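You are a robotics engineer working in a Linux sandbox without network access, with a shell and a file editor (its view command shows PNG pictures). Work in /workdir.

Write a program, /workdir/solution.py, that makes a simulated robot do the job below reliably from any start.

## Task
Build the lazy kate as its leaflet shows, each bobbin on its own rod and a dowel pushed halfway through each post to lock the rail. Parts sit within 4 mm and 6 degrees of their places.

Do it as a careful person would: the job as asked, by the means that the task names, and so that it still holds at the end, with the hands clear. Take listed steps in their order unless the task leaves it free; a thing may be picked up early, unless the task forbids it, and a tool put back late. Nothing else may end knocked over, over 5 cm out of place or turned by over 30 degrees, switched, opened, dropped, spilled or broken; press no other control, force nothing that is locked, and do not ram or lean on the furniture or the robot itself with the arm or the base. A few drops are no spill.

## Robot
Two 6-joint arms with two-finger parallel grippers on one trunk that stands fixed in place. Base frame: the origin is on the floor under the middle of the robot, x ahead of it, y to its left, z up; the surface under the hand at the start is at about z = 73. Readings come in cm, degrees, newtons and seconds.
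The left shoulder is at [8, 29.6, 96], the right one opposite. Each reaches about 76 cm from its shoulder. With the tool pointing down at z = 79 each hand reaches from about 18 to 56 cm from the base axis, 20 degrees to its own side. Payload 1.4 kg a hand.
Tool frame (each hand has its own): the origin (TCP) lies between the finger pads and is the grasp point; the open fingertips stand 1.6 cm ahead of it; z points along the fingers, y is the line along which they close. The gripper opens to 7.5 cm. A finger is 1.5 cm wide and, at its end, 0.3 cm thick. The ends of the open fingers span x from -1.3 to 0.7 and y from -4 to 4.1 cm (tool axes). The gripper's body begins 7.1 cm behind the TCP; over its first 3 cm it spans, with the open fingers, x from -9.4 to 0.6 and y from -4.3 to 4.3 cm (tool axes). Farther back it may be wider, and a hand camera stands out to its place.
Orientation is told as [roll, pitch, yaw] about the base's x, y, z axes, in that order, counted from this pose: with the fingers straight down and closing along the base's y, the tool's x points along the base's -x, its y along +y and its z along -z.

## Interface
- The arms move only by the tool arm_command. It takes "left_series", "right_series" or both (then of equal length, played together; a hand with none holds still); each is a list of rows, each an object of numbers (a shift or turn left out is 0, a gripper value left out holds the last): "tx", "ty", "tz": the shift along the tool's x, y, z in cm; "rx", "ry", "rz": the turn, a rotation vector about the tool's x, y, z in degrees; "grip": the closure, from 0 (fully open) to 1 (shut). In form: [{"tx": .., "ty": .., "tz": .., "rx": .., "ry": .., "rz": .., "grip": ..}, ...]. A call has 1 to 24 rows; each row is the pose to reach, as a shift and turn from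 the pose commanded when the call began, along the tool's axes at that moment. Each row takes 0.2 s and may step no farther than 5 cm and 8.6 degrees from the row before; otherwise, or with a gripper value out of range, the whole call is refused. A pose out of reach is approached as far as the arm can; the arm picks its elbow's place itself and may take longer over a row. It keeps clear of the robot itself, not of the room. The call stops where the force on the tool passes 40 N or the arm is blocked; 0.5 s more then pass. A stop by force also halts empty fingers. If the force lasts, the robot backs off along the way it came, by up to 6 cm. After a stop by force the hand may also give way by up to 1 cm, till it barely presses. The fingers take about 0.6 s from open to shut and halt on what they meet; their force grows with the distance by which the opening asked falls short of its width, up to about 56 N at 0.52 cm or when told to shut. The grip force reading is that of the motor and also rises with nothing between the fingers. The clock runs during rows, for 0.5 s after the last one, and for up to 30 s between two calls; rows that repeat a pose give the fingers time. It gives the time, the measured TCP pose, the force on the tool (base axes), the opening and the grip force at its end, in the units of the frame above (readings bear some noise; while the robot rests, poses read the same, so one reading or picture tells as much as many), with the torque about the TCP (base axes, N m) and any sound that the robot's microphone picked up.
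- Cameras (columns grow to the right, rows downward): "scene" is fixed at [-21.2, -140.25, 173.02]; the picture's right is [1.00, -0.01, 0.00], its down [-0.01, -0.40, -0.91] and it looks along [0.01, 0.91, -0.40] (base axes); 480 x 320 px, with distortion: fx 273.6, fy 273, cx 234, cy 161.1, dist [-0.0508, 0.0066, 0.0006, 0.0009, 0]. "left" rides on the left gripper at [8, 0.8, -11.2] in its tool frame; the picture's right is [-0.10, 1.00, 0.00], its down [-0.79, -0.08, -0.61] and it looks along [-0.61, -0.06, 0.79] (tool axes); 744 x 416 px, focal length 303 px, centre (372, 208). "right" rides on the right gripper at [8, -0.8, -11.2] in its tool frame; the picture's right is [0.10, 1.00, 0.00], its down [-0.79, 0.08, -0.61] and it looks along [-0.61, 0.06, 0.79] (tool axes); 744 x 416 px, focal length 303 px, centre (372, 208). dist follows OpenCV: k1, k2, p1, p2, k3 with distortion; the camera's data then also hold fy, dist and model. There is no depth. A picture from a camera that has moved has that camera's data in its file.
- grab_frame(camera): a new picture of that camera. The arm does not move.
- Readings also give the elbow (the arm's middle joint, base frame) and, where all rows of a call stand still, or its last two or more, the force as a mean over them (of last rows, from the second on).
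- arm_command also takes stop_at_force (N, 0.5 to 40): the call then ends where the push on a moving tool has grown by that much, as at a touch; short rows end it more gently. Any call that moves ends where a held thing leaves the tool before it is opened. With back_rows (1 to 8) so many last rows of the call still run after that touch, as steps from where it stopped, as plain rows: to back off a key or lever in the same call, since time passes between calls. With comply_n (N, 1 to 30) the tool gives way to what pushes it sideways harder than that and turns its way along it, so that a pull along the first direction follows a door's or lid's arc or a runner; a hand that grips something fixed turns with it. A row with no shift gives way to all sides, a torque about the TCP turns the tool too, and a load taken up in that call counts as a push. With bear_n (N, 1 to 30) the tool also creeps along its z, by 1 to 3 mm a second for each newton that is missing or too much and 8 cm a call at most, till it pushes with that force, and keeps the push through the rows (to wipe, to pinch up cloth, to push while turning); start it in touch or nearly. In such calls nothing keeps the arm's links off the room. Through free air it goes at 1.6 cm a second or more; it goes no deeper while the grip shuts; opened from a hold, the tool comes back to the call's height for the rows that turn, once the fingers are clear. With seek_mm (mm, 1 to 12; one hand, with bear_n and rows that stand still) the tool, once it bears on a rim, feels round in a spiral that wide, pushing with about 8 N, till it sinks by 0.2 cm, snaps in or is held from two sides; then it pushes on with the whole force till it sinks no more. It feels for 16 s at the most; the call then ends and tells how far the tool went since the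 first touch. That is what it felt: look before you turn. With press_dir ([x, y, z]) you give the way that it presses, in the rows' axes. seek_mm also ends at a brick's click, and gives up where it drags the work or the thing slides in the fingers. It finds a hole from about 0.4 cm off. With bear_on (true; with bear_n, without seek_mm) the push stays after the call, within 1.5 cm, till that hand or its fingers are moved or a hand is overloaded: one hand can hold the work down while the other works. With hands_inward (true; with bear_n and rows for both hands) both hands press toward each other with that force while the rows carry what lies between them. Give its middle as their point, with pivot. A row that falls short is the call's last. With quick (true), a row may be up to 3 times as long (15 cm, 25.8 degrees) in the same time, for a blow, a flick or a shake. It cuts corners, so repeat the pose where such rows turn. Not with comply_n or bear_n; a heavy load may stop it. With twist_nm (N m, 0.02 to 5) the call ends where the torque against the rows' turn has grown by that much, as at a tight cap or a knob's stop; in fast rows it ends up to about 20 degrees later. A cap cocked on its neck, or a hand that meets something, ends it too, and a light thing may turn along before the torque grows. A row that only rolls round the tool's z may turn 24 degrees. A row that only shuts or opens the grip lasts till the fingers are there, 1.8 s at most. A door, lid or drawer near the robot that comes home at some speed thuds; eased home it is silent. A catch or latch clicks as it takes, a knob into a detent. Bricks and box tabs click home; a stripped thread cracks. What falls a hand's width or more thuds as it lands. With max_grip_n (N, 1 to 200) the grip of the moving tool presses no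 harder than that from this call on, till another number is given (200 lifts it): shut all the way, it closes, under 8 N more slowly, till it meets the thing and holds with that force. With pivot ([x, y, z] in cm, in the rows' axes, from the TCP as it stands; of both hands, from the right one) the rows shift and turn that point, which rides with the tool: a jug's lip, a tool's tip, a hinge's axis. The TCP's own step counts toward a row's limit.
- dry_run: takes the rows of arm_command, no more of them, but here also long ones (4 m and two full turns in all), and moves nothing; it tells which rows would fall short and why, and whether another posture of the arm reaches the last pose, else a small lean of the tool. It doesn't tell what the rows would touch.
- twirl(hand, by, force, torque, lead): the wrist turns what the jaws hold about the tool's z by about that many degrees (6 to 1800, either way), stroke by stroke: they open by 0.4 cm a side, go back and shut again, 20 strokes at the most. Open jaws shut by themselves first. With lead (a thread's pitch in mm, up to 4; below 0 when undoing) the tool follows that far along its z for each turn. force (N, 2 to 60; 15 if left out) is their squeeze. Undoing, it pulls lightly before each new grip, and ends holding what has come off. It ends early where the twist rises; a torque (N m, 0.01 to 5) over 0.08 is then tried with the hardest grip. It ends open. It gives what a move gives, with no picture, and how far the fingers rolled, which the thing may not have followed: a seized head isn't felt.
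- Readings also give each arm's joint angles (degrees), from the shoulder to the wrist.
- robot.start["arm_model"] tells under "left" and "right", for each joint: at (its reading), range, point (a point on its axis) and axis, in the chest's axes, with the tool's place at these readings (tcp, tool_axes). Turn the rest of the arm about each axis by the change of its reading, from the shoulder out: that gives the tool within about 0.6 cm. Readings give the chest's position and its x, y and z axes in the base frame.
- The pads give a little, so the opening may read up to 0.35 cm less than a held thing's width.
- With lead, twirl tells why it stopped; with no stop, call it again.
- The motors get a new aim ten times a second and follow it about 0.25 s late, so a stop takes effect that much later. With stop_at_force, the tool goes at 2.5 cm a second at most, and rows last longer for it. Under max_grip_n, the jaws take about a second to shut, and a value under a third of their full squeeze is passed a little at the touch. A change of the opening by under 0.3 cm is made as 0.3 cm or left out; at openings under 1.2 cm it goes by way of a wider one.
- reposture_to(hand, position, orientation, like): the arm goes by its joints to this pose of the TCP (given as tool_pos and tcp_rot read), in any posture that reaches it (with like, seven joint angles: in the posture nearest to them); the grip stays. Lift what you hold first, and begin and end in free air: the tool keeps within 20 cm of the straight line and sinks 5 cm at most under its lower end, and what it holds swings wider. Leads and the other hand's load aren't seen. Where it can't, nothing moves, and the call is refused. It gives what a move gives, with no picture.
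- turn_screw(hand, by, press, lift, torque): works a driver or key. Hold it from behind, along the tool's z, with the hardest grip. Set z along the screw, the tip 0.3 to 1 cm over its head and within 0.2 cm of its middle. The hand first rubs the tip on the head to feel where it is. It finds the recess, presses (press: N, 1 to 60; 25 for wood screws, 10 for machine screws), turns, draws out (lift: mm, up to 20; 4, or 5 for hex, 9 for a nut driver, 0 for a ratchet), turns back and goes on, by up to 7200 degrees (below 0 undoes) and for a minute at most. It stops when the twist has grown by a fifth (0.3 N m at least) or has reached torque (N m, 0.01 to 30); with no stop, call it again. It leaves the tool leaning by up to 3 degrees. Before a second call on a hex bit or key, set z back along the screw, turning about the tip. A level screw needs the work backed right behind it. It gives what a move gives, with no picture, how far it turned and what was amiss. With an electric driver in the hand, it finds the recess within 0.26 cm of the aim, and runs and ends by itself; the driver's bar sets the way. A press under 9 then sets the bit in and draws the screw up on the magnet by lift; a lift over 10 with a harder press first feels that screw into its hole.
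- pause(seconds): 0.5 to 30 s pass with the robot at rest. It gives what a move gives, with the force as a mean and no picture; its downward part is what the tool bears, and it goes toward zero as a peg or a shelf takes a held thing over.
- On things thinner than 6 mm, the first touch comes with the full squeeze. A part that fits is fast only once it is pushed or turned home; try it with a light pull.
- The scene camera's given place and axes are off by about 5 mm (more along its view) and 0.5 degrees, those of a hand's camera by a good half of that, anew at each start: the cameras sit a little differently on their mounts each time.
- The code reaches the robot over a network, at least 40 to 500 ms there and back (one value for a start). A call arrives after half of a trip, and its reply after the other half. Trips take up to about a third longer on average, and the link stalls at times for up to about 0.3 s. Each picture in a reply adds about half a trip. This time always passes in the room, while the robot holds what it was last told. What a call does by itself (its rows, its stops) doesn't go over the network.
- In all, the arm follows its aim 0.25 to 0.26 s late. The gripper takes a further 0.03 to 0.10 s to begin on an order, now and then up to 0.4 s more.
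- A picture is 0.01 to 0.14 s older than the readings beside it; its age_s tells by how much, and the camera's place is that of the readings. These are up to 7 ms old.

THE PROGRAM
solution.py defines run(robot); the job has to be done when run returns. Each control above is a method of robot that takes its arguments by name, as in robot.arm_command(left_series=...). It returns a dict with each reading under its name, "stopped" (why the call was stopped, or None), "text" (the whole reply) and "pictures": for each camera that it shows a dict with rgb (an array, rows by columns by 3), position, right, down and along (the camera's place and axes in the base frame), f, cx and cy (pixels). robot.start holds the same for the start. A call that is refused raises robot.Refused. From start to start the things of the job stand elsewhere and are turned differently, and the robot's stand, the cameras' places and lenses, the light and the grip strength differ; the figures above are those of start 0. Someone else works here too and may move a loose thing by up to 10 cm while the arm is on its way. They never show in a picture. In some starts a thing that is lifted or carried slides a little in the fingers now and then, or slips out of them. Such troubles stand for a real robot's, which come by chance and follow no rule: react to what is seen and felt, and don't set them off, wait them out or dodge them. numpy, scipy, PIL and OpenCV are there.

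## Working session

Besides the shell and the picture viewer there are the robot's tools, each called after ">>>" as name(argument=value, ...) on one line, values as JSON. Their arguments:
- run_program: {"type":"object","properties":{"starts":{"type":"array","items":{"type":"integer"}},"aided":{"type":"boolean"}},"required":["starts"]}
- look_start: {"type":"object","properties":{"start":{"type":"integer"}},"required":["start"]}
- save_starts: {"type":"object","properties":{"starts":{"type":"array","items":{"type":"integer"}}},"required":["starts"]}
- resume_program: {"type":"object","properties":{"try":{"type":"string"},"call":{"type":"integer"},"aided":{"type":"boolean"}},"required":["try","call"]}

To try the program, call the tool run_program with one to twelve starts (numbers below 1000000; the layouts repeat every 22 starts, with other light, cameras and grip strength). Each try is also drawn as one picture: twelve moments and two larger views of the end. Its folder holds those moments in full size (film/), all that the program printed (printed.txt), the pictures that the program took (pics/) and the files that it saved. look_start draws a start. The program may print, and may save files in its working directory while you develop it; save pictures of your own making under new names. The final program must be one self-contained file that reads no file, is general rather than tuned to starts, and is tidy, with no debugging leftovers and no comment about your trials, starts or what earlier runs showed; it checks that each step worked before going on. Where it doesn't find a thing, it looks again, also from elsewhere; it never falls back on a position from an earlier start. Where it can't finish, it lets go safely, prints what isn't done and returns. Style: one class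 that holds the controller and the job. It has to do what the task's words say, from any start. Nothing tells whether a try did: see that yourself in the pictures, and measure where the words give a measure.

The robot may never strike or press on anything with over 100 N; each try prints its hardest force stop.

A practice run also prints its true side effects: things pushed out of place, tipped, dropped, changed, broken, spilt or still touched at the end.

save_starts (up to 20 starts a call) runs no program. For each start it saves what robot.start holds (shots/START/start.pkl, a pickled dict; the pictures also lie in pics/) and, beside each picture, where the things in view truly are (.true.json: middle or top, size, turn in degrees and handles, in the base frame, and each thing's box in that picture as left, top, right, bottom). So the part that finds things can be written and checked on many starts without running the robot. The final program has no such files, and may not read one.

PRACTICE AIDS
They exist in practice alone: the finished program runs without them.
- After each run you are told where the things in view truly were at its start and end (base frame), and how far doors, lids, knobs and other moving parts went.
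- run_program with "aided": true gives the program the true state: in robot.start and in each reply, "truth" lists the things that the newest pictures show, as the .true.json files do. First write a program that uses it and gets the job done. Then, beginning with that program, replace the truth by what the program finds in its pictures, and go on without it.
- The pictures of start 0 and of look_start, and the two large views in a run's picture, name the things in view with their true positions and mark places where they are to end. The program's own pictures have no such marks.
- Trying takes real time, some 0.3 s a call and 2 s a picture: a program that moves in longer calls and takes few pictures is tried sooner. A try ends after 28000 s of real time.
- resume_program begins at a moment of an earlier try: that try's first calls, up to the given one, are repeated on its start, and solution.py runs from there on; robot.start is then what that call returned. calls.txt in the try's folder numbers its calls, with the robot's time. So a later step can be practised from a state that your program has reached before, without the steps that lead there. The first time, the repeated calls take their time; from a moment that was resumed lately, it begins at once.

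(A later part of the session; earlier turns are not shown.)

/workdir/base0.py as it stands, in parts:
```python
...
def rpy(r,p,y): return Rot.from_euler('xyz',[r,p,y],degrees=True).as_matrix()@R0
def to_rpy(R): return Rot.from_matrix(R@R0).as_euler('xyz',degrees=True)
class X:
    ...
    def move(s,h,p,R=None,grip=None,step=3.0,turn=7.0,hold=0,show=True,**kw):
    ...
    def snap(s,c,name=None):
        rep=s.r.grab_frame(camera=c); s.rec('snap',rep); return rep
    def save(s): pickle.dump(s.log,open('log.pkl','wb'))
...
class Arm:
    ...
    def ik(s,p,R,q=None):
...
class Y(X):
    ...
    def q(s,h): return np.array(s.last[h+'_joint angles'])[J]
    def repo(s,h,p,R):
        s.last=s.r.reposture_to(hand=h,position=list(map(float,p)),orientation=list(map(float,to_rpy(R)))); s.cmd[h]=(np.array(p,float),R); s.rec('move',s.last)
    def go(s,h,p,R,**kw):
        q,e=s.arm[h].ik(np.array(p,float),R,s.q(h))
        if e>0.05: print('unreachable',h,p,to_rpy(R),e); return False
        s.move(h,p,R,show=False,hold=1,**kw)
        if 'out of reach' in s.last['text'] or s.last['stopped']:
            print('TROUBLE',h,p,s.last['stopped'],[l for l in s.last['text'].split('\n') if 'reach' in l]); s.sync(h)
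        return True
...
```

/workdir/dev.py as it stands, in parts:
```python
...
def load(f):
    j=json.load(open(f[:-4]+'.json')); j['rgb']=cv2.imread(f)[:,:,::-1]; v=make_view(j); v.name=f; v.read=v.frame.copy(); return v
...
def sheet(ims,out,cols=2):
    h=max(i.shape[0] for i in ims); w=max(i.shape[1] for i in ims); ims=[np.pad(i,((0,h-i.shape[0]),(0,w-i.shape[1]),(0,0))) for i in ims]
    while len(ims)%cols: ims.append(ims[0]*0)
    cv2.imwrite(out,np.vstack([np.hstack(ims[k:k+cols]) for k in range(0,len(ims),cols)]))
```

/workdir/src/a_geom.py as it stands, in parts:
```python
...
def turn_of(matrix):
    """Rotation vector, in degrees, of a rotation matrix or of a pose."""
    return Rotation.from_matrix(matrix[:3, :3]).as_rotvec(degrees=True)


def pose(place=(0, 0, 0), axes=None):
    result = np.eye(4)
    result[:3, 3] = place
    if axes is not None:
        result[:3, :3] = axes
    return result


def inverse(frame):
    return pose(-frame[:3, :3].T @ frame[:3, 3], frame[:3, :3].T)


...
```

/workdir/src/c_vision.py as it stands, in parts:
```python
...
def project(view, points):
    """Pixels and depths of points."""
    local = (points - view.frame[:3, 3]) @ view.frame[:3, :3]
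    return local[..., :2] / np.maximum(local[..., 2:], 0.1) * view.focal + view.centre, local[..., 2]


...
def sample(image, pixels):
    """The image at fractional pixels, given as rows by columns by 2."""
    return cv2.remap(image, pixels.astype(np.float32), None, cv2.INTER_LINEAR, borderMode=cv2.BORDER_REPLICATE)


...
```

>>> run_program(starts=[0,3])

```text
start 0: the program ran to its end; ended at 86 s after 72 calls; force stops 0; side effects: none; picture: runs/007_start0/film.png
truly, at the start (base frame, cm): steel bobbin rod middle [56.5, 45.0, 81.4], turned -90.0 degrees; leather brake washer middle [36.5, 46.0, 74.9], turned -90.0 degrees; red plying bobbin middle [66.3, -20.8, 78.9], turned -77.0 degrees; steel bobbin rod middle [56.5, 38.5, 81.4], turned -90.0 degrees; leather brake washer middle [36.5, 38.5, 74.9], turned -90.0 degrees; yellow plying bobbin middle [59.4, -11.7, 78.9], turned 57.0 degrees; steel bobbin rod middle [56.5, 32.0, 81.4], turned -90.0 degrees; leather brake washer middle [36.5, 31.0, 74.9], turned -90.0 degrees; blue plying bobbin middle [50.0, -17.8, 78.9], turned 162.0 degrees; end post middle [46.5, 43.0, 82.3], turned -90.0 degrees; locking dowel middle [34.0, -16.0, 75.4], turned -90.0 degrees; end post middle [46.5, 34.0, 82.3], turned -90.0 degrees; locking dowel middle [34.0, -22.0, 75.4], turned -90.0 degrees; top rail middle [32.5, 8.0, 75.3], turned -90.0 degrees; wooden yarn guide middle [56.5, -29.0, 78.3], turned -90.0 degrees; black tension peg middle [44.3, -31.5, 76.2], turned 7.0 degrees
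truly, at the end (base frame, cm): leather brake washer middle [36.5, 46.0, 74.9], turned -90.0 degrees; red plying bobbin middle [66.3, -20.8, 78.9], turned -77.0 degrees; leather brake washer middle [36.5, 38.5, 74.9], turned -90.0 degrees; yellow plying bobbin middle [59.4, -11.7, 78.9], turned 57.0 degrees; steel bobbin rod middle [56.5, 32.0, 81.4], turned -90.0 degrees; leather brake washer middle [36.5, 31.0, 74.9], turned -90.0 degrees; blue plying bobbin middle [50.0, -17.8, 78.9], turned 162.0 degrees; end post middle [46.5, 43.0, 82.3], turned -90.0 degrees; locking dowel middle [34.0, -16.0, 75.4], turned -90.0 degrees; end post middle [46.5, 34.0, 82.3], turned -90.0 degrees; locking dowel middle [34.0, -22.0, 75.4], turned -90.0 degrees; top rail middle [32.5, 8.0, 75.3], turned -90.0 degrees; wooden yarn guide middle [56.5, -29.0, 78.3], turned -90.0 degrees; black tension peg middle [44.3, -31.5, 76.2], turned 7.0 degrees; lazy kate base middle [46.5, 8.0, 75.1], turned -90.0 degrees; blue work board middle [55.5, 8.0, 74.9], turned -90.0 degrees
0 7.5 0.0
0.25 5.61 0.0
0.5 3.81 0.0
0.75 1.89 0.0
1 0.0 42.9
0 7.5 0.0
wall 5.098843336105347
it found no way there; nothing moved
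it found no way there; nothing moved
it found no way there; nothing moved
it found no way there; nothing moved
wall 6.773625612258911
0 [[0.8, 0.0, -0.8], [0.8, -0.1, -0.7], [0.9, -0.1, -0.7], [0.9, -0.1, -0.6], [0.9, -0.1, -0.6], [0.9, -0.1, -0.5], [1.0, -0.2, -0.5], [1.0, -0.2, -0.5]]
1 [[0.1, 0.3, 1.0], [0.1, 0.2, 1.0], [0.2, 0.2, 1.1], [0.2, 0.1, 1.1], [0.2, 0.1, 1.1], [0.3, 0.0, 1.1], [0.3, 0.0, 1.1], [0.3, 0.0, 1.1]]
2 [[-0.7, 0.6, 0.4], [-0.6, 0.6, 0.5], [-0.6, 0.6, 0.5], [-0.5, 0.6, 0.5], [-0.4, 0.5, 0.5], [-0.4, 0.5, 0.6], [-0.3, 0.5, 0.6], [-0.3, 0.5, 0.6]]
3 [[0.3, -0.2, -0.7], [-0.2, -0.0, -0.3], [-0.2, 0.1, -0.2], [-0.2, 0.1, -0.2], [-0.3, 0.1, -0.2], [-0.3, 0.1, -0.3], [-0.2, 0.2, -0.3], [-0.2, 0.2, -0.3]]
4 [[-0.3, 0.1, -2.4], [0.3, 0.1, -0.9], [-0.0, -0.5, 0.1], [-0.0, -0.5, 0.2], [0.5, 0.2, 1.3], [-0.0, -0.1, 0.8], [-0.2, 0.2, 0.5], [-0.3, -0.1, 0.4]]
5 [[0.7, -0.6, 0.6], [0.8, -0.6, 0.6], [0.6, -0.4, 0.2], [0.6, -0.2, 0.3], [-0.7, 0.4, -0.9], [-0.6, 0.3, -1.0], [0.0, 0.0, -0.1], [0.0, -0.1, 0.1]]
wall 20.330129861831665

start 3: the program ran to its end; ended at 110 s after 72 calls; force stops 0; side effects: none; picture: runs/007_start3/film.png
truly, at the start (base frame, cm): steel bobbin rod middle [56.5, 45.0, 81.4], turned -90.0 degrees; leather brake washer middle [36.5, 46.0, 74.9], turned -90.0 degrees; red plying bobbin middle [46.7, -21.0, 78.9], turned 179.0 degrees; steel bobbin rod middle [56.5, 38.5, 81.4], turned -90.0 degrees; leather brake washer middle [36.5, 38.5, 74.9], turned -90.0 degrees; yellow plying bobbin middle [65.3, -22.0, 78.9], turned 66.0 degrees; steel bobbin rod middle [56.5, 32.0, 81.4], turned -90.0 degrees; leather brake washer middle [36.5, 31.0, 74.9], turned -90.0 degrees; blue plying bobbin middle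 [55.5, -19.1, 78.9], turned 27.0 degrees; end post middle [46.5, 43.0, 82.3], turned -90.0 degrees; locking dowel middle [34.0, -16.0, 75.4], turned -90.0 degrees; end post middle [46.5, 34.0, 82.3], turned -90.0 degrees; locking dowel middle [34.0, -22.0, 75.4], turned -90.0 degrees; top rail middle [32.5, 8.0, 75.3], turned -90.0 degrees; wooden yarn guide middle [56.5, -29.0, 78.3], turned -90.0 degrees; black tension peg middle [28.5, -30.0, 76.2], turned 24.0 degrees
truly, at the end (base frame, cm): leather brake washer middle [36.5, 46.0, 74.9], turned -90.0 degrees; red plying bobbin middle [46.7, -21.0, 78.9], turned 179.0 degrees; steel bobbin rod middle [56.5, 38.5, 81.4], turned -90.0 degrees; leather brake washer middle [36.5, 38.5, 74.9], turned -90.0 degrees; yellow plying bobbin middle [65.3, -22.0, 78.9], turned 66.0 degrees; steel bobbin rod middle [56.5, 32.0, 81.4], turned -90.0 degrees; leather brake washer middle [36.5, 31.0, 74.9], turned -90.0 degrees; blue plying bobbin middle [55.5, -19.1, 78.9], turned 27.0 degrees; end post middle [46.5, 43.0, 82.3], turned -90.0 degrees; locking dowel middle [34.0, -16.0, 75.4], turned -90.0 degrees; end post middle [46.5, 34.0, 82.3], turned -90.0 degrees; locking dowel middle [34.0, -22.0, 75.4], turned -90.0 degrees; top rail middle [32.5, 8.0, 75.3], turned -90.0 degrees; wooden yarn guide middle [56.5, -29.0, 78.3], turned -90.0 degrees; black tension peg middle [28.5, -30.0, 76.2], turned 24.0 degrees; lazy kate base middle [46.5, 8.0, 75.1], turned -90.0 degrees
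0 7.5 0.0
0.25 5.6 0.0
0.5 3.81 0.1
0.75 1.9 0.0
1 0.0 43.8
0 7.49 0.1
wall 5.898360729217529
it found no way there; nothing moved
it found no way there; nothing moved
it found no way there; nothing moved
it found no way there; nothing moved
wall 8.099735021591187
0 [[0.1, -0.3, 0.0], [0.1, -0.4, 0.0], [0.2, -0.5, 0.1], [0.2, -0.6, 0.2], [0.2, -0.6, 0.2], [0.3, -0.6, 0.3], [0.3, -0.7, 0.3], [0.3, -0.7, 0.3]]
1 [[-0.4, 0.5, 1.1], [-0.5, 0.5, 1.0], [-0.5, 0.4, 1.0], [-0.5, 0.4, 0.9], [-0.5, 0.4, 0.9], [-0.5, 0.4, 0.9], [-0.5, 0.3, 0.8], [-0.5, 0.0, 1.0]]
2 [[-0.5, 1.9, 0.8], [-0.6, 1.9, 0.7], [-0.6, 1.9, 0.6], [-0.7, 1.9, 0.5], [-0.7, 2.0, 0.4], [-0.8, 2.0, 0.3], [-0.8, 2.0, 0.3], [-0.9, 1.9, 0.2]]
3 [[-0.2, 0.5, -0.3], [0.3, -0.7, 0.4], [0.4, -0.4, 0.5], [0.3, 0.3, -0.3], [-0.7, 0.6, -0.8], [-0.6, 0.6, -0.8], [-0.0, -0.1, 0.2], [0.1, -0.0, 0.2]]
4 [[-1.9, -1.0, -1.5], [-0.3, -0.1, -0.6], [1.0, -0.3, 0.8], [1.0, -0.1, 0.8], [0.5, 0.4, 0.1], [-0.2, 0.0, -0.5], [-1.2, -0.9, -0.4], [-0.3, 0.2, -0.5]]
5 [[1.0, -0.2, -0.5], [0.7, 0.0, -0.4], [-0.4, -1.1, -0.7], [-0.7, 0.0, -0.1], [-0.7, 0.0, -0.1], [-0.2, 0.3, 0.2], [0.1, 0.0, 0.1], [0.2, -0.1, 0.3]]
wall 23.77025318145752
```

```bash
cd /workdir; cat base0.py > solution.py; cat >> solution.py <<'E'
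def run(robot):
    x=Y(robot)
    x.repo('right',[36,-25,100],rpy(0,-50,0))
    for pl,rl,g in [([40,12,100],(0,-30,0),0),([40,12,100],(0,-30,0),1),([32,8,97],(0,0,-90),0),([32,8,97],(0,0,-90),1),([44,12,104],(0,-75,-45),0),([34,12,97],(0,0,45),0)]:
        x.repo('left',pl,rpy(*rl)); x.move('left',pl,grip=g,hold=4,show=False)
        T=np.array(pl)+rpy(*rl)@[-2,0,-7]; best=None
        for pitch in(-50,-60,-70,-80):
            for yaw in(50,60,70,80,90):
                R=rpy(0,pitch,yaw); p=T-R@[-1.5,0,17]; q,e=x.arm['right'].ik(p,R,x.q('right'))
                if e<.05:
                    m=np.min(np.minimum(q-x.arm['right'].rng[:,0],x.arm['right'].rng[:,1]-q))
                    if m>6 and(best is None or yaw-pitch>best[0]): best=(yaw-pitch,p,R)
        if best is None: print('none'); continue
        x.go('right',best[1],best[2]); x.snap('right'); print(best[1],to_rpy(best[2]))
        x.go('right',[36,-25,100],rpy(0,-50,20))
    x.save()
E
```

```text
(no output)
```

>>> run_program(starts=[0])

```text
start 0: the program ran to its end; ended at 59 s after 31 calls; force stops 0; side effects: none; picture: runs/008_start0/film.png
truly, at the start (base frame, cm): steel bobbin rod middle [56.5, 45.0, 81.4], turned -90.0 degrees; leather brake washer middle [36.5, 46.0, 74.9], turned -90.0 degrees; red plying bobbin middle [66.3, -20.8, 78.9], turned -77.0 degrees; steel bobbin rod middle [56.5, 38.5, 81.4], turned -90.0 degrees; leather brake washer middle [36.5, 38.5, 74.9], turned -90.0 degrees; yellow plying bobbin middle [59.4, -11.7, 78.9], turned 57.0 degrees; steel bobbin rod middle [56.5, 32.0, 81.4], turned -90.0 degrees; leather brake washer middle [36.5, 31.0, 74.9], turned -90.0 degrees; blue plying bobbin middle [50.0, -17.8, 78.9], turned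 162.0 degrees; end post middle [46.5, 43.0, 82.3], turned -90.0 degrees; locking dowel middle [34.0, -16.0, 75.4], turned -90.0 degrees; end post middle [46.5, 34.0, 82.3], turned -90.0 degrees; locking dowel middle [34.0, -22.0, 75.4], turned -90.0 degrees; top rail middle [32.5, 8.0, 75.3], turned -90.0 degrees; wooden yarn guide middle [56.5, -29.0, 78.3], turned -90.0 degrees; black tension peg middle [44.3, -31.5, 76.2], turned 7.0 degrees
truly, at the end (base frame, cm): steel bobbin rod middle [56.5, 45.0, 81.4], turned -90.0 degrees; leather brake washer middle [36.5, 46.0, 74.9], turned -90.0 degrees; red plying bobbin middle [66.3, -20.8, 78.9], turned -77.0 degrees; steel bobbin rod middle [56.5, 38.5, 81.4], turned -90.0 degrees; leather brake washer middle [36.5, 38.5, 74.9], turned -90.0 degrees; yellow plying bobbin middle [59.4, -11.7, 78.9], turned 57.0 degrees; steel bobbin rod middle [56.5, 32.0, 81.4], turned -90.0 degrees; leather brake washer middle [36.5, 31.0, 74.9], turned -90.0 degrees; blue plying bobbin middle [50.0, -17.8, 78.9], turned 162.0 degrees; end post middle [46.5, 43.0, 82.3], turned -90.0 degrees; locking dowel middle [34.0, -16.0, 75.4], turned -90.0 degrees; end post middle [46.5, 34.0, 82.3], turned -90.0 degrees; locking dowel middle [34.0, -22.0, 75.4], turned -90.0 degrees; top rail middle [32.5, 8.0, 75.3], turned -90.0 degrees; wooden yarn guide middle [56.5, -29.0, 78.3], turned -90.0 degrees; black tension peg middle [44.3, -31.5, 76.2], turned 7.0 degrees
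[ 38.23  -5.   108.54] [ -0. -80.  90.]
[ 38.23  -5.   108.54] [ -0. -80.  90.]
[ 32.   -11.   105.47] [ -0. -80.  90.]
[ 32.   -11.   105.47] [ -0. -80.  90.]
[ 39.58  -0.59 109.22] [ -0. -80.  90.]
[ 35.41  -3.59 105.47] [ -0. -80.  90.]
```

```bash
cd /workdir; python3 - <<'E'
from dev import *
fs=sorted(glob.glob('runs/008_start0/pics/*_right.png'))[1:]; print(fs)
g=lambda i:(255*(i/255.)**0.6).astype(np.uint8)
sheet([g(cv2.resize(cv2.imread(f)[0:260,190:560],None,fx=1.4,fy=1.4)) for f in fs],'v/a.png',3)
fs=sorted(glob.glob('runs/007_start0/pics/*_right.png'))[1:6:2]; print(fs)
sheet([g(cv2.resize(cv2.imread(f)[130:416,60:660],None,fx=1.25,fy=1.25)) for f in fs],'v/b.png',2)
E
```

```text
['runs/008_start0/pics/006_right.png', 'runs/008_start0/pics/012_right.png', 'runs/008_start0/pics/019_right.png', 'runs/008_start0/pics/025_right.png', 'runs/008_start0/pics/032_right.png', 'runs/008_start0/pics/038_right.png']
['runs/007_start0/pics/004_right.png', 'runs/007_start0/pics/009_right.png', 'runs/007_start0/pics/014_right.png']
```

View /workdir/v/a.png

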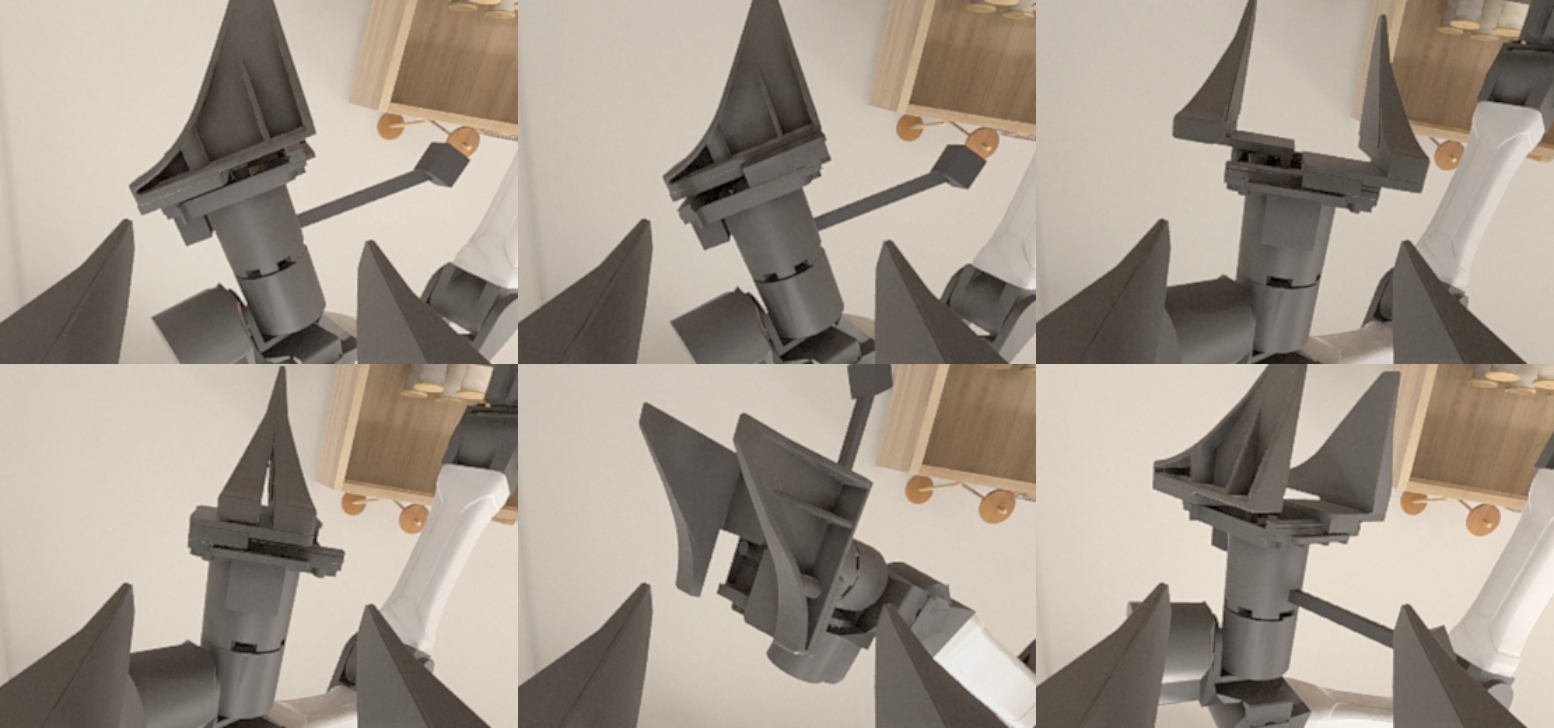

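View /workdir/v/b.png

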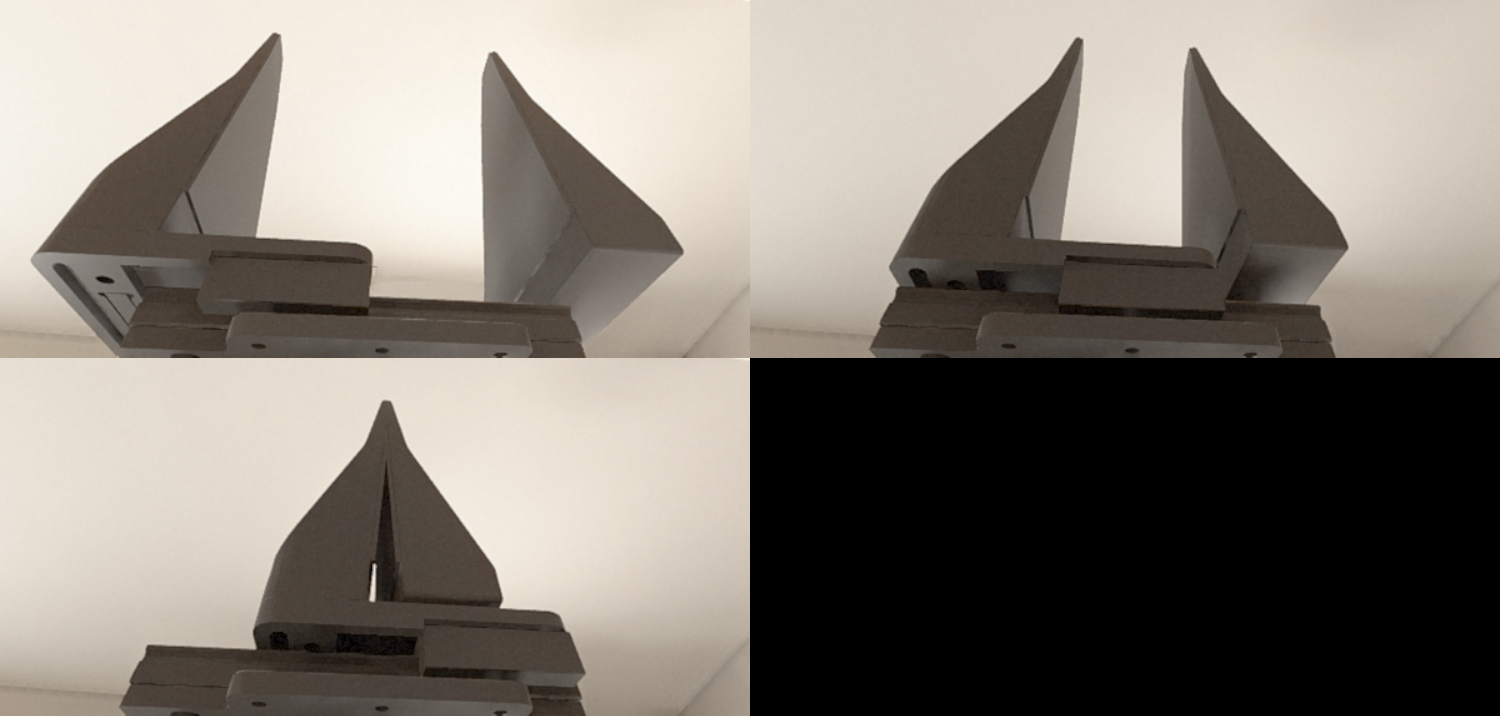

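```bash
cd /workdir; cat > t4.py <<'E'
from dev import *
from lib0 import rpy
out={}
for run in('007_start0','007_start3'):
    L=pickle.load(open(f'runs/{run}/log.pkl','rb')); fs=sorted(glob.glob(f'runs/{run}/pics/*_right.png'))[1:]; k=0; D=[]
    for i,(kind,r,c,p) in enumerate(L):
        if kind=='snap':
            m=L[i-1][1]; v=load(fs[k]); k+=1; T=pose(m['right_tool_pos'],rpy(*m['right_tcp_rot'])); v.frame=inverse(T)@v.frame; D.append((v,m['right_finger_gap']))
    print(run,D[0][0].frame.round(4).tolist())
    cam=D[0][0].frame[:3,3]; S=np.linspace(-1.3,1.3,5201); rows=[]
    for al in np.r_[np.arange(26,34,.5),np.arange(34,64,2.)]:
        E=[]
        for v,g in D[:4]:
            P=cam+np.column_stack([-np.sin(np.radians(al))+0*S,S,np.cos(np.radians(al))+0*S]); px=project(v,P)[0]
            I=sample(v.rgb,px[None])[0].mean(1); I[(px[:,0]<0)|(px[:,0]>743)]=230; th=(np.percentile(I,70)+60)/2 if al<45 else 140
            x=np.flatnonzero(np.diff((I<th).astype(int)))
            E.append(S[x])
        if all(len(e)==4 for e in E):
            E=np.array(E); g=np.array([7.5,5.625,3.75,1.875])/2; row=[]
            for j in range(4):
                sg=-1 if j<2 else 1; a,b=np.polyfit(g*sg,E[:,j],1); rho=1/a
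                row+= [cam[0]-rho*np.sin(np.radians(al)),b*rho+cam[1],cam[2]+rho*np.cos(np.radians(al))]
            print(al,np.array(row).reshape(4,3).round(2).tolist())
E
python3 t4.py
```

```text
007_start0 [[0.0971, -0.7881, -0.6079, 8.0276], [0.9953, 0.0767, 0.0597, -0.8092], [-0.0004, -0.6108, 0.7918, -11.2397], [0.0, 0.0, 0.0, 1.0]]
30.5 [[2.49, 0.01, -1.85], [1.89, 0.18, -0.82], [-0.87, 0.83, 3.87], [0.63, 0.58, 1.32]]
31.0 [[2.46, -0.04, -1.97], [1.86, 0.22, -0.98], [-0.68, 0.64, 3.25], [0.58, 0.65, 1.15]]
31.5 [[2.45, -0.07, -2.14], [1.74, 0.22, -0.98], [-0.91, 0.67, 3.35], [0.6, 0.68, 0.88]]
32.0 [[2.45, -0.11, -2.31], [1.62, 0.22, -0.99], [-1.1, 0.67, 3.36], [0.61, 0.71, 0.63]]
32.5 [[2.42, -0.15, -2.43], [1.52, 0.22, -1.02], [-1.34, 0.7, 3.46], [0.63, 0.74, 0.37]]
33.0 [[2.41, -0.19, -2.59], [1.39, 0.22, -1.02], [-1.44, 0.67, 3.33], [0.63, 0.78, 0.16]]
33.5 [[2.39, -0.22, -2.73], [1.3, 0.22, -1.08], [-1.57, 0.66, 3.26], [0.63, 0.82, -0.06]]
34.0 [[2.39, -0.26, -2.88], [1.23, 0.23, -1.17], [-1.59, 0.62, 3.02], [0.65, 0.84, -0.3]]
36.0 [[2.38, -0.39, -3.46], [0.92, 0.23, -1.45], [-2.04, 0.63, 2.61], [0.72, 0.95, -1.19]]
38.0 [[2.46, -0.56, -4.12], [0.64, 0.22, -1.78], [-2.35, 0.59, 2.05], [0.95, 1.06, -2.18]]
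40.0 [[2.41, -0.8, -4.54], [0.38, 0.22, -2.12], [-2.7, 0.59, 1.55], [0.98, 1.31, -2.84]]
42.0 [[2.38, -1.01, -4.96], [0.05, 0.2, -2.38], [-3.03, 0.57, 1.04], [0.98, 1.54, -3.41]]
44.0 [[2.35, -1.21, -5.36], [-0.2, 0.19, -2.72], [-3.44, 0.6, 0.63], [0.98, 1.76, -3.95]]
007_start3 [[0.0971, -0.787, -0.6093, 8.0177], [0.9953, 0.0774, 0.0587, -0.7456], [0.0009, -0.6121, 0.7908, -11.1984], [0.0, 0.0, 0.0, 1.0]]
31.0 [[1.08, -0.21, 0.35], [0.85, 0.02, 0.73], [-0.34, 0.31, 2.7], [-0.04, 0.54, 2.21]]
31.5 [[1.08, -0.26, 0.12], [0.75, 0.04, 0.66], [-0.49, 0.3, 2.69], [-0.04, 0.59, 1.95]]
32.0 [[1.07, -0.3, -0.09], [0.62, 0.05, 0.64], [-0.69, 0.31, 2.74], [-0.01, 0.62, 1.65]]
32.5 [[1.06, -0.35, -0.27], [0.48, 0.05, 0.63], [-0.83, 0.3, 2.7], [-0.02, 0.66, 1.42]]
33.0 [[1.06, -0.39, -0.48], [0.32, 0.05, 0.66], [-1.0, 0.31, 2.69], [-0.0, 0.69, 1.15]]
33.5 [[1.04, -0.44, -0.66], [0.19, 0.05, 0.63], [-1.21, 0.32, 2.75], [0.0, 0.73, 0.91]]
34.0 [[1.04, -0.48, -0.86], [0.05, 0.05, 0.61], [-1.3, 0.3, 2.62], [0.01, 0.76, 0.67]]
36.0 [[1.02, -0.63, -1.57], [-0.29, 0.05, 0.24], [-1.7, 0.29, 2.18], [0.07, 0.88, -0.25]]
38.0 [[1.05, -0.85, -2.28], [-0.6, 0.06, -0.16], [-2.12, 0.3, 1.77], [0.12, 1.09, -1.09]]
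40.0 [[1.02, -1.13, -2.86], [-0.96, 0.05, -0.5], [-2.48, 0.28, 1.31], [0.15, 1.36, -1.82]]
42.0 [[1.02, -1.38, -3.42], [-1.3, 0.04, -0.85], [-2.88, 0.3, 0.91], [0.2, 1.59, -2.52]]
44.0 [[1.0, -1.63, -3.93], [-1.64, 0.01, -1.2], [-3.26, 0.32, 0.48], [0.2, 1.84, -3.1]]
```

```bash
cd /workdir; python3 - <<'E'
from dev import *
from lib0 import rpy
for run in('007_start0','007_start3'):
    L=pickle.load(open(f'runs/{run}/log.pkl','rb')); fs=sorted(glob.glob(f'runs/{run}/pics/*_right.png'))[1:]; k=0
    for i,(kind,r,c,p) in enumerate(L):
        if kind=='snap':
            m=L[i-1][1]; v=load(fs[k]); k+=1; T=pose(m['right_tool_pos'],rpy(*m['right_tcp_rot'])); F=inverse(T)@v.frame
            I=v.rgb.mean(2)[200]; x=np.flatnonzero(np.diff((I<130).astype(int)))
            print(run,m['right_finger_gap'],F[:3,3],turn_of(F),x,m['right_tool_pos'],m['time'],v.focal)
E
```

```text
007_start0 7.5 [  8.03  -0.81 -11.24] [-30.51 -27.64  81.14] [232 283 444 478] [38.04, -24.84, 100.01] 4.7 302.9
007_start0 5.61 [  8.02  -0.8  -11.22] [-30.54 -27.71  81.11] [262 304 424 456] [38.07, -25.0, 100.02] 6.8 302.9
007_start0 3.81 [  8.    -0.78 -11.22] [-30.54 -27.74  81.1 ] [290 324 406 435] [38.03, -24.98, 100.13] 8.9 302.9
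007_start0 1.89 [  8.    -0.78 -11.22] [-30.57 -27.69  81.13] [319 344 386 411] [38.03, -24.96, 99.94] 11.0 302.9
007_start0 0.0 [  8.    -0.78 -11.22] [-30.58 -27.67  81.12] [349 385] [38.03, -24.96, 99.94] 13.1 302.9
007_start0 7.5 [  8.    -0.76 -11.23] [-30.51 -27.73  81.11] [231 283 444 478] [38.03, -24.96, 99.94] 15.4 302.9
007_start3 7.5 [  8.02  -0.75 -11.2 ] [-30.53 -27.77  81.1 ] [245 287 440 466] [38.02, -25.02, 100.05] 5.3 302.9
007_start3 5.6 [  8.01  -0.73 -11.19] [-30.44 -27.84  81.07] [272 307 421 446] [38.01, -25.01, 100.04] 8.1 302.9
007_start3 3.81 [  8.01  -0.73 -11.2 ] [-30.45 -27.82  81.08] [297 325 403 427] [38.01, -25.0, 100.04] 11.1 302.9
007_start3 1.9 [  8.02  -0.73 -11.2 ] [-30.47 -27.8   81.08] [323 344 384 405] [38.01, -24.99, 100.04] 14.0 302.9
007_start3 0.0 [  8.01  -0.74 -11.19] [-30.48 -27.78  81.08] [351 381] [38.0, -24.98, 100.03] 16.9 302.9
007_start3 7.49 [  8.01  -0.74 -11.2 ] [-30.46 -27.8   81.09] [245 287 439 467] [38.01, -25.0, 100.03] 20.2 302.9
```

```bash
cd /workdir; sed -i 's/P=cam+np.column_stack(\[-np.sin(np.radians(al))+0\*S,S,np.cos(np.radians(al))+0\*S\]); px=project(v,P)\[0\]/P=cam+np.column_stack([-np.sin(np.radians(al))+0*S,S,np.cos(np.radians(al))+0*S]); v.frame=D[2][0].frame.copy(); v.frame[:3,3]=cam; px=project(v,P)[0]/; s/cam=D\[0\]\[0\].frame\[:3,3\];/cam=D[2][0].frame[:3,3].copy();/; s/np.arange(26,34,.5),np.arange(34,64,2.)/np.arange(29,32,.25),np.arange(32,64,2.)/' t4.py; python3 t4.py
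```

```text
007_start0 [[0.0971, -0.7881, -0.6079, 8.0276], [0.9953, 0.0767, 0.0597, -0.8092], [-0.0004, -0.6108, 0.7918, -11.2397], [0.0, 0.0, 0.0, 1.0]]
29.5 [[1.24, -0.53, 0.72], [1.24, -0.35, 0.73], [1.21, -0.12, 0.78], [1.2, 0.06, 0.8]]
29.75 [[1.22, -0.57, 0.64], [1.12, -0.28, 0.82], [1.13, -0.21, 0.8], [1.21, 0.09, 0.66]]
30.0 [[1.22, -0.59, 0.53], [1.05, -0.27, 0.82], [1.02, -0.19, 0.87], [1.19, 0.12, 0.58]]
30.25 [[1.22, -0.61, 0.41], [1.0, -0.27, 0.79], [0.97, -0.2, 0.84], [1.21, 0.14, 0.43]]
30.5 [[1.22, -0.63, 0.3], [0.91, -0.28, 0.81], [0.91, -0.2, 0.81], [1.23, 0.15, 0.27]]
30.75 [[1.21, -0.66, 0.2], [0.84, -0.27, 0.81], [0.82, -0.2, 0.85], [1.21, 0.18, 0.2]]
31.0 [[1.23, -0.67, 0.05], [0.73, -0.28, 0.88], [0.78, -0.21, 0.8], [1.21, 0.2, 0.08]]
31.25 [[1.21, -0.7, -0.03], [0.7, -0.27, 0.81], [0.68, -0.2, 0.85], [1.22, 0.21, -0.04]]
31.5 [[1.19, -0.72, -0.11], [0.6, -0.28, 0.86], [0.58, -0.18, 0.9], [1.19, 0.25, -0.11]]
31.75 [[1.21, -0.74, -0.24], [0.52, -0.28, 0.86], [0.53, -0.19, 0.85], [1.21, 0.26, -0.24]]
32.0 [[1.22, -0.75, -0.37], [0.45, -0.29, 0.87], [0.48, -0.2, 0.82], [1.22, 0.27, -0.37]]
34.0 [[1.22, -0.89, -1.16], [-0.04, -0.29, 0.71], [-0.02, -0.2, 0.67], [1.22, 0.42, -1.16]]
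36.0 [[1.22, -1.02, -1.89], [-0.38, -0.28, 0.32], [-0.43, -0.18, 0.38], [1.2, 0.57, -1.87]]
38.0 [[1.25, -1.26, -2.58], [-0.72, -0.28, -0.06], [-0.7, -0.2, -0.08], [1.23, 0.81, -2.55]]
40.0 [[1.25, -1.52, -3.18], [-1.04, -0.28, -0.45], [-1.03, -0.2, -0.46], [1.22, 1.06, -3.15]]
42.0 [[1.26, -1.74, -3.73], [-1.39, -0.29, -0.79], [-1.33, -0.2, -0.86], [1.25, 1.28, -3.72]]
44.0 [[1.24, -1.96, -4.22], [-1.7, -0.31, -1.17], [-1.7, -0.16, -1.18], [1.24, 1.5, -4.23]]
007_start3 [[0.0971, -0.787, -0.6093, 8.0177], [0.9953, 0.0774, 0.0587, -0.7456], [0.0009, -0.6121, 0.7908, -11.1984], [0.0, 0.0, 0.0, 1.0]]
30.5 [[0.51, -0.54, 1.53], [0.51, -0.27, 1.53], [0.53, -0.15, 1.49], [0.57, 0.1, 1.42]]
30.75 [[0.53, -0.56, 1.37], [0.41, -0.26, 1.58], [0.45, -0.17, 1.51], [0.57, 0.13, 1.3]]
31.0 [[0.53, -0.58, 1.25], [0.31, -0.27, 1.6], [0.37, -0.17, 1.5], [0.57, 0.15, 1.18]]
31.25 [[0.54, -0.6, 1.11], [0.26, -0.26, 1.57], [0.3, -0.17, 1.5], [0.58, 0.17, 1.04]]
31.5 [[0.56, -0.62, 0.96], [0.16, -0.27, 1.6], [0.21, -0.16, 1.53], [0.59, 0.18, 0.91]]
31.75 [[0.53, -0.65, 0.89], [0.13, -0.26, 1.52], [0.13, -0.16, 1.53], [0.55, 0.22, 0.85]]
32.0 [[0.54, -0.67, 0.75], [0.02, -0.26, 1.58], [0.03, -0.15, 1.56], [0.55, 0.24, 0.74]]
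34.0 [[0.54, -0.83, -0.13], [-0.59, -0.27, 1.55], [-0.52, -0.16, 1.45], [0.58, 0.38, -0.19]]
36.0 [[0.54, -0.97, -0.92], [-0.97, -0.27, 1.15], [-0.91, -0.16, 1.07], [0.57, 0.52, -0.97]]
38.0 [[0.57, -1.22, -1.68], [-1.32, -0.27, 0.73], [-1.3, -0.15, 0.71], [0.61, 0.75, -1.73]]
40.0 [[0.54, -1.51, -2.3], [-1.66, -0.26, 0.32], [-1.6, -0.18, 0.24], [0.6, 1.02, -2.38]]
42.0 [[0.56, -1.76, -2.93], [-2.01, -0.28, -0.07], [-1.98, -0.15, -0.11], [0.64, 1.25, -3.02]]
44.0 [[0.55, -2.0, -3.48], [-2.4, -0.3, -0.42], [-2.34, -0.12, -0.49], [0.63, 1.49, -3.56]]
```

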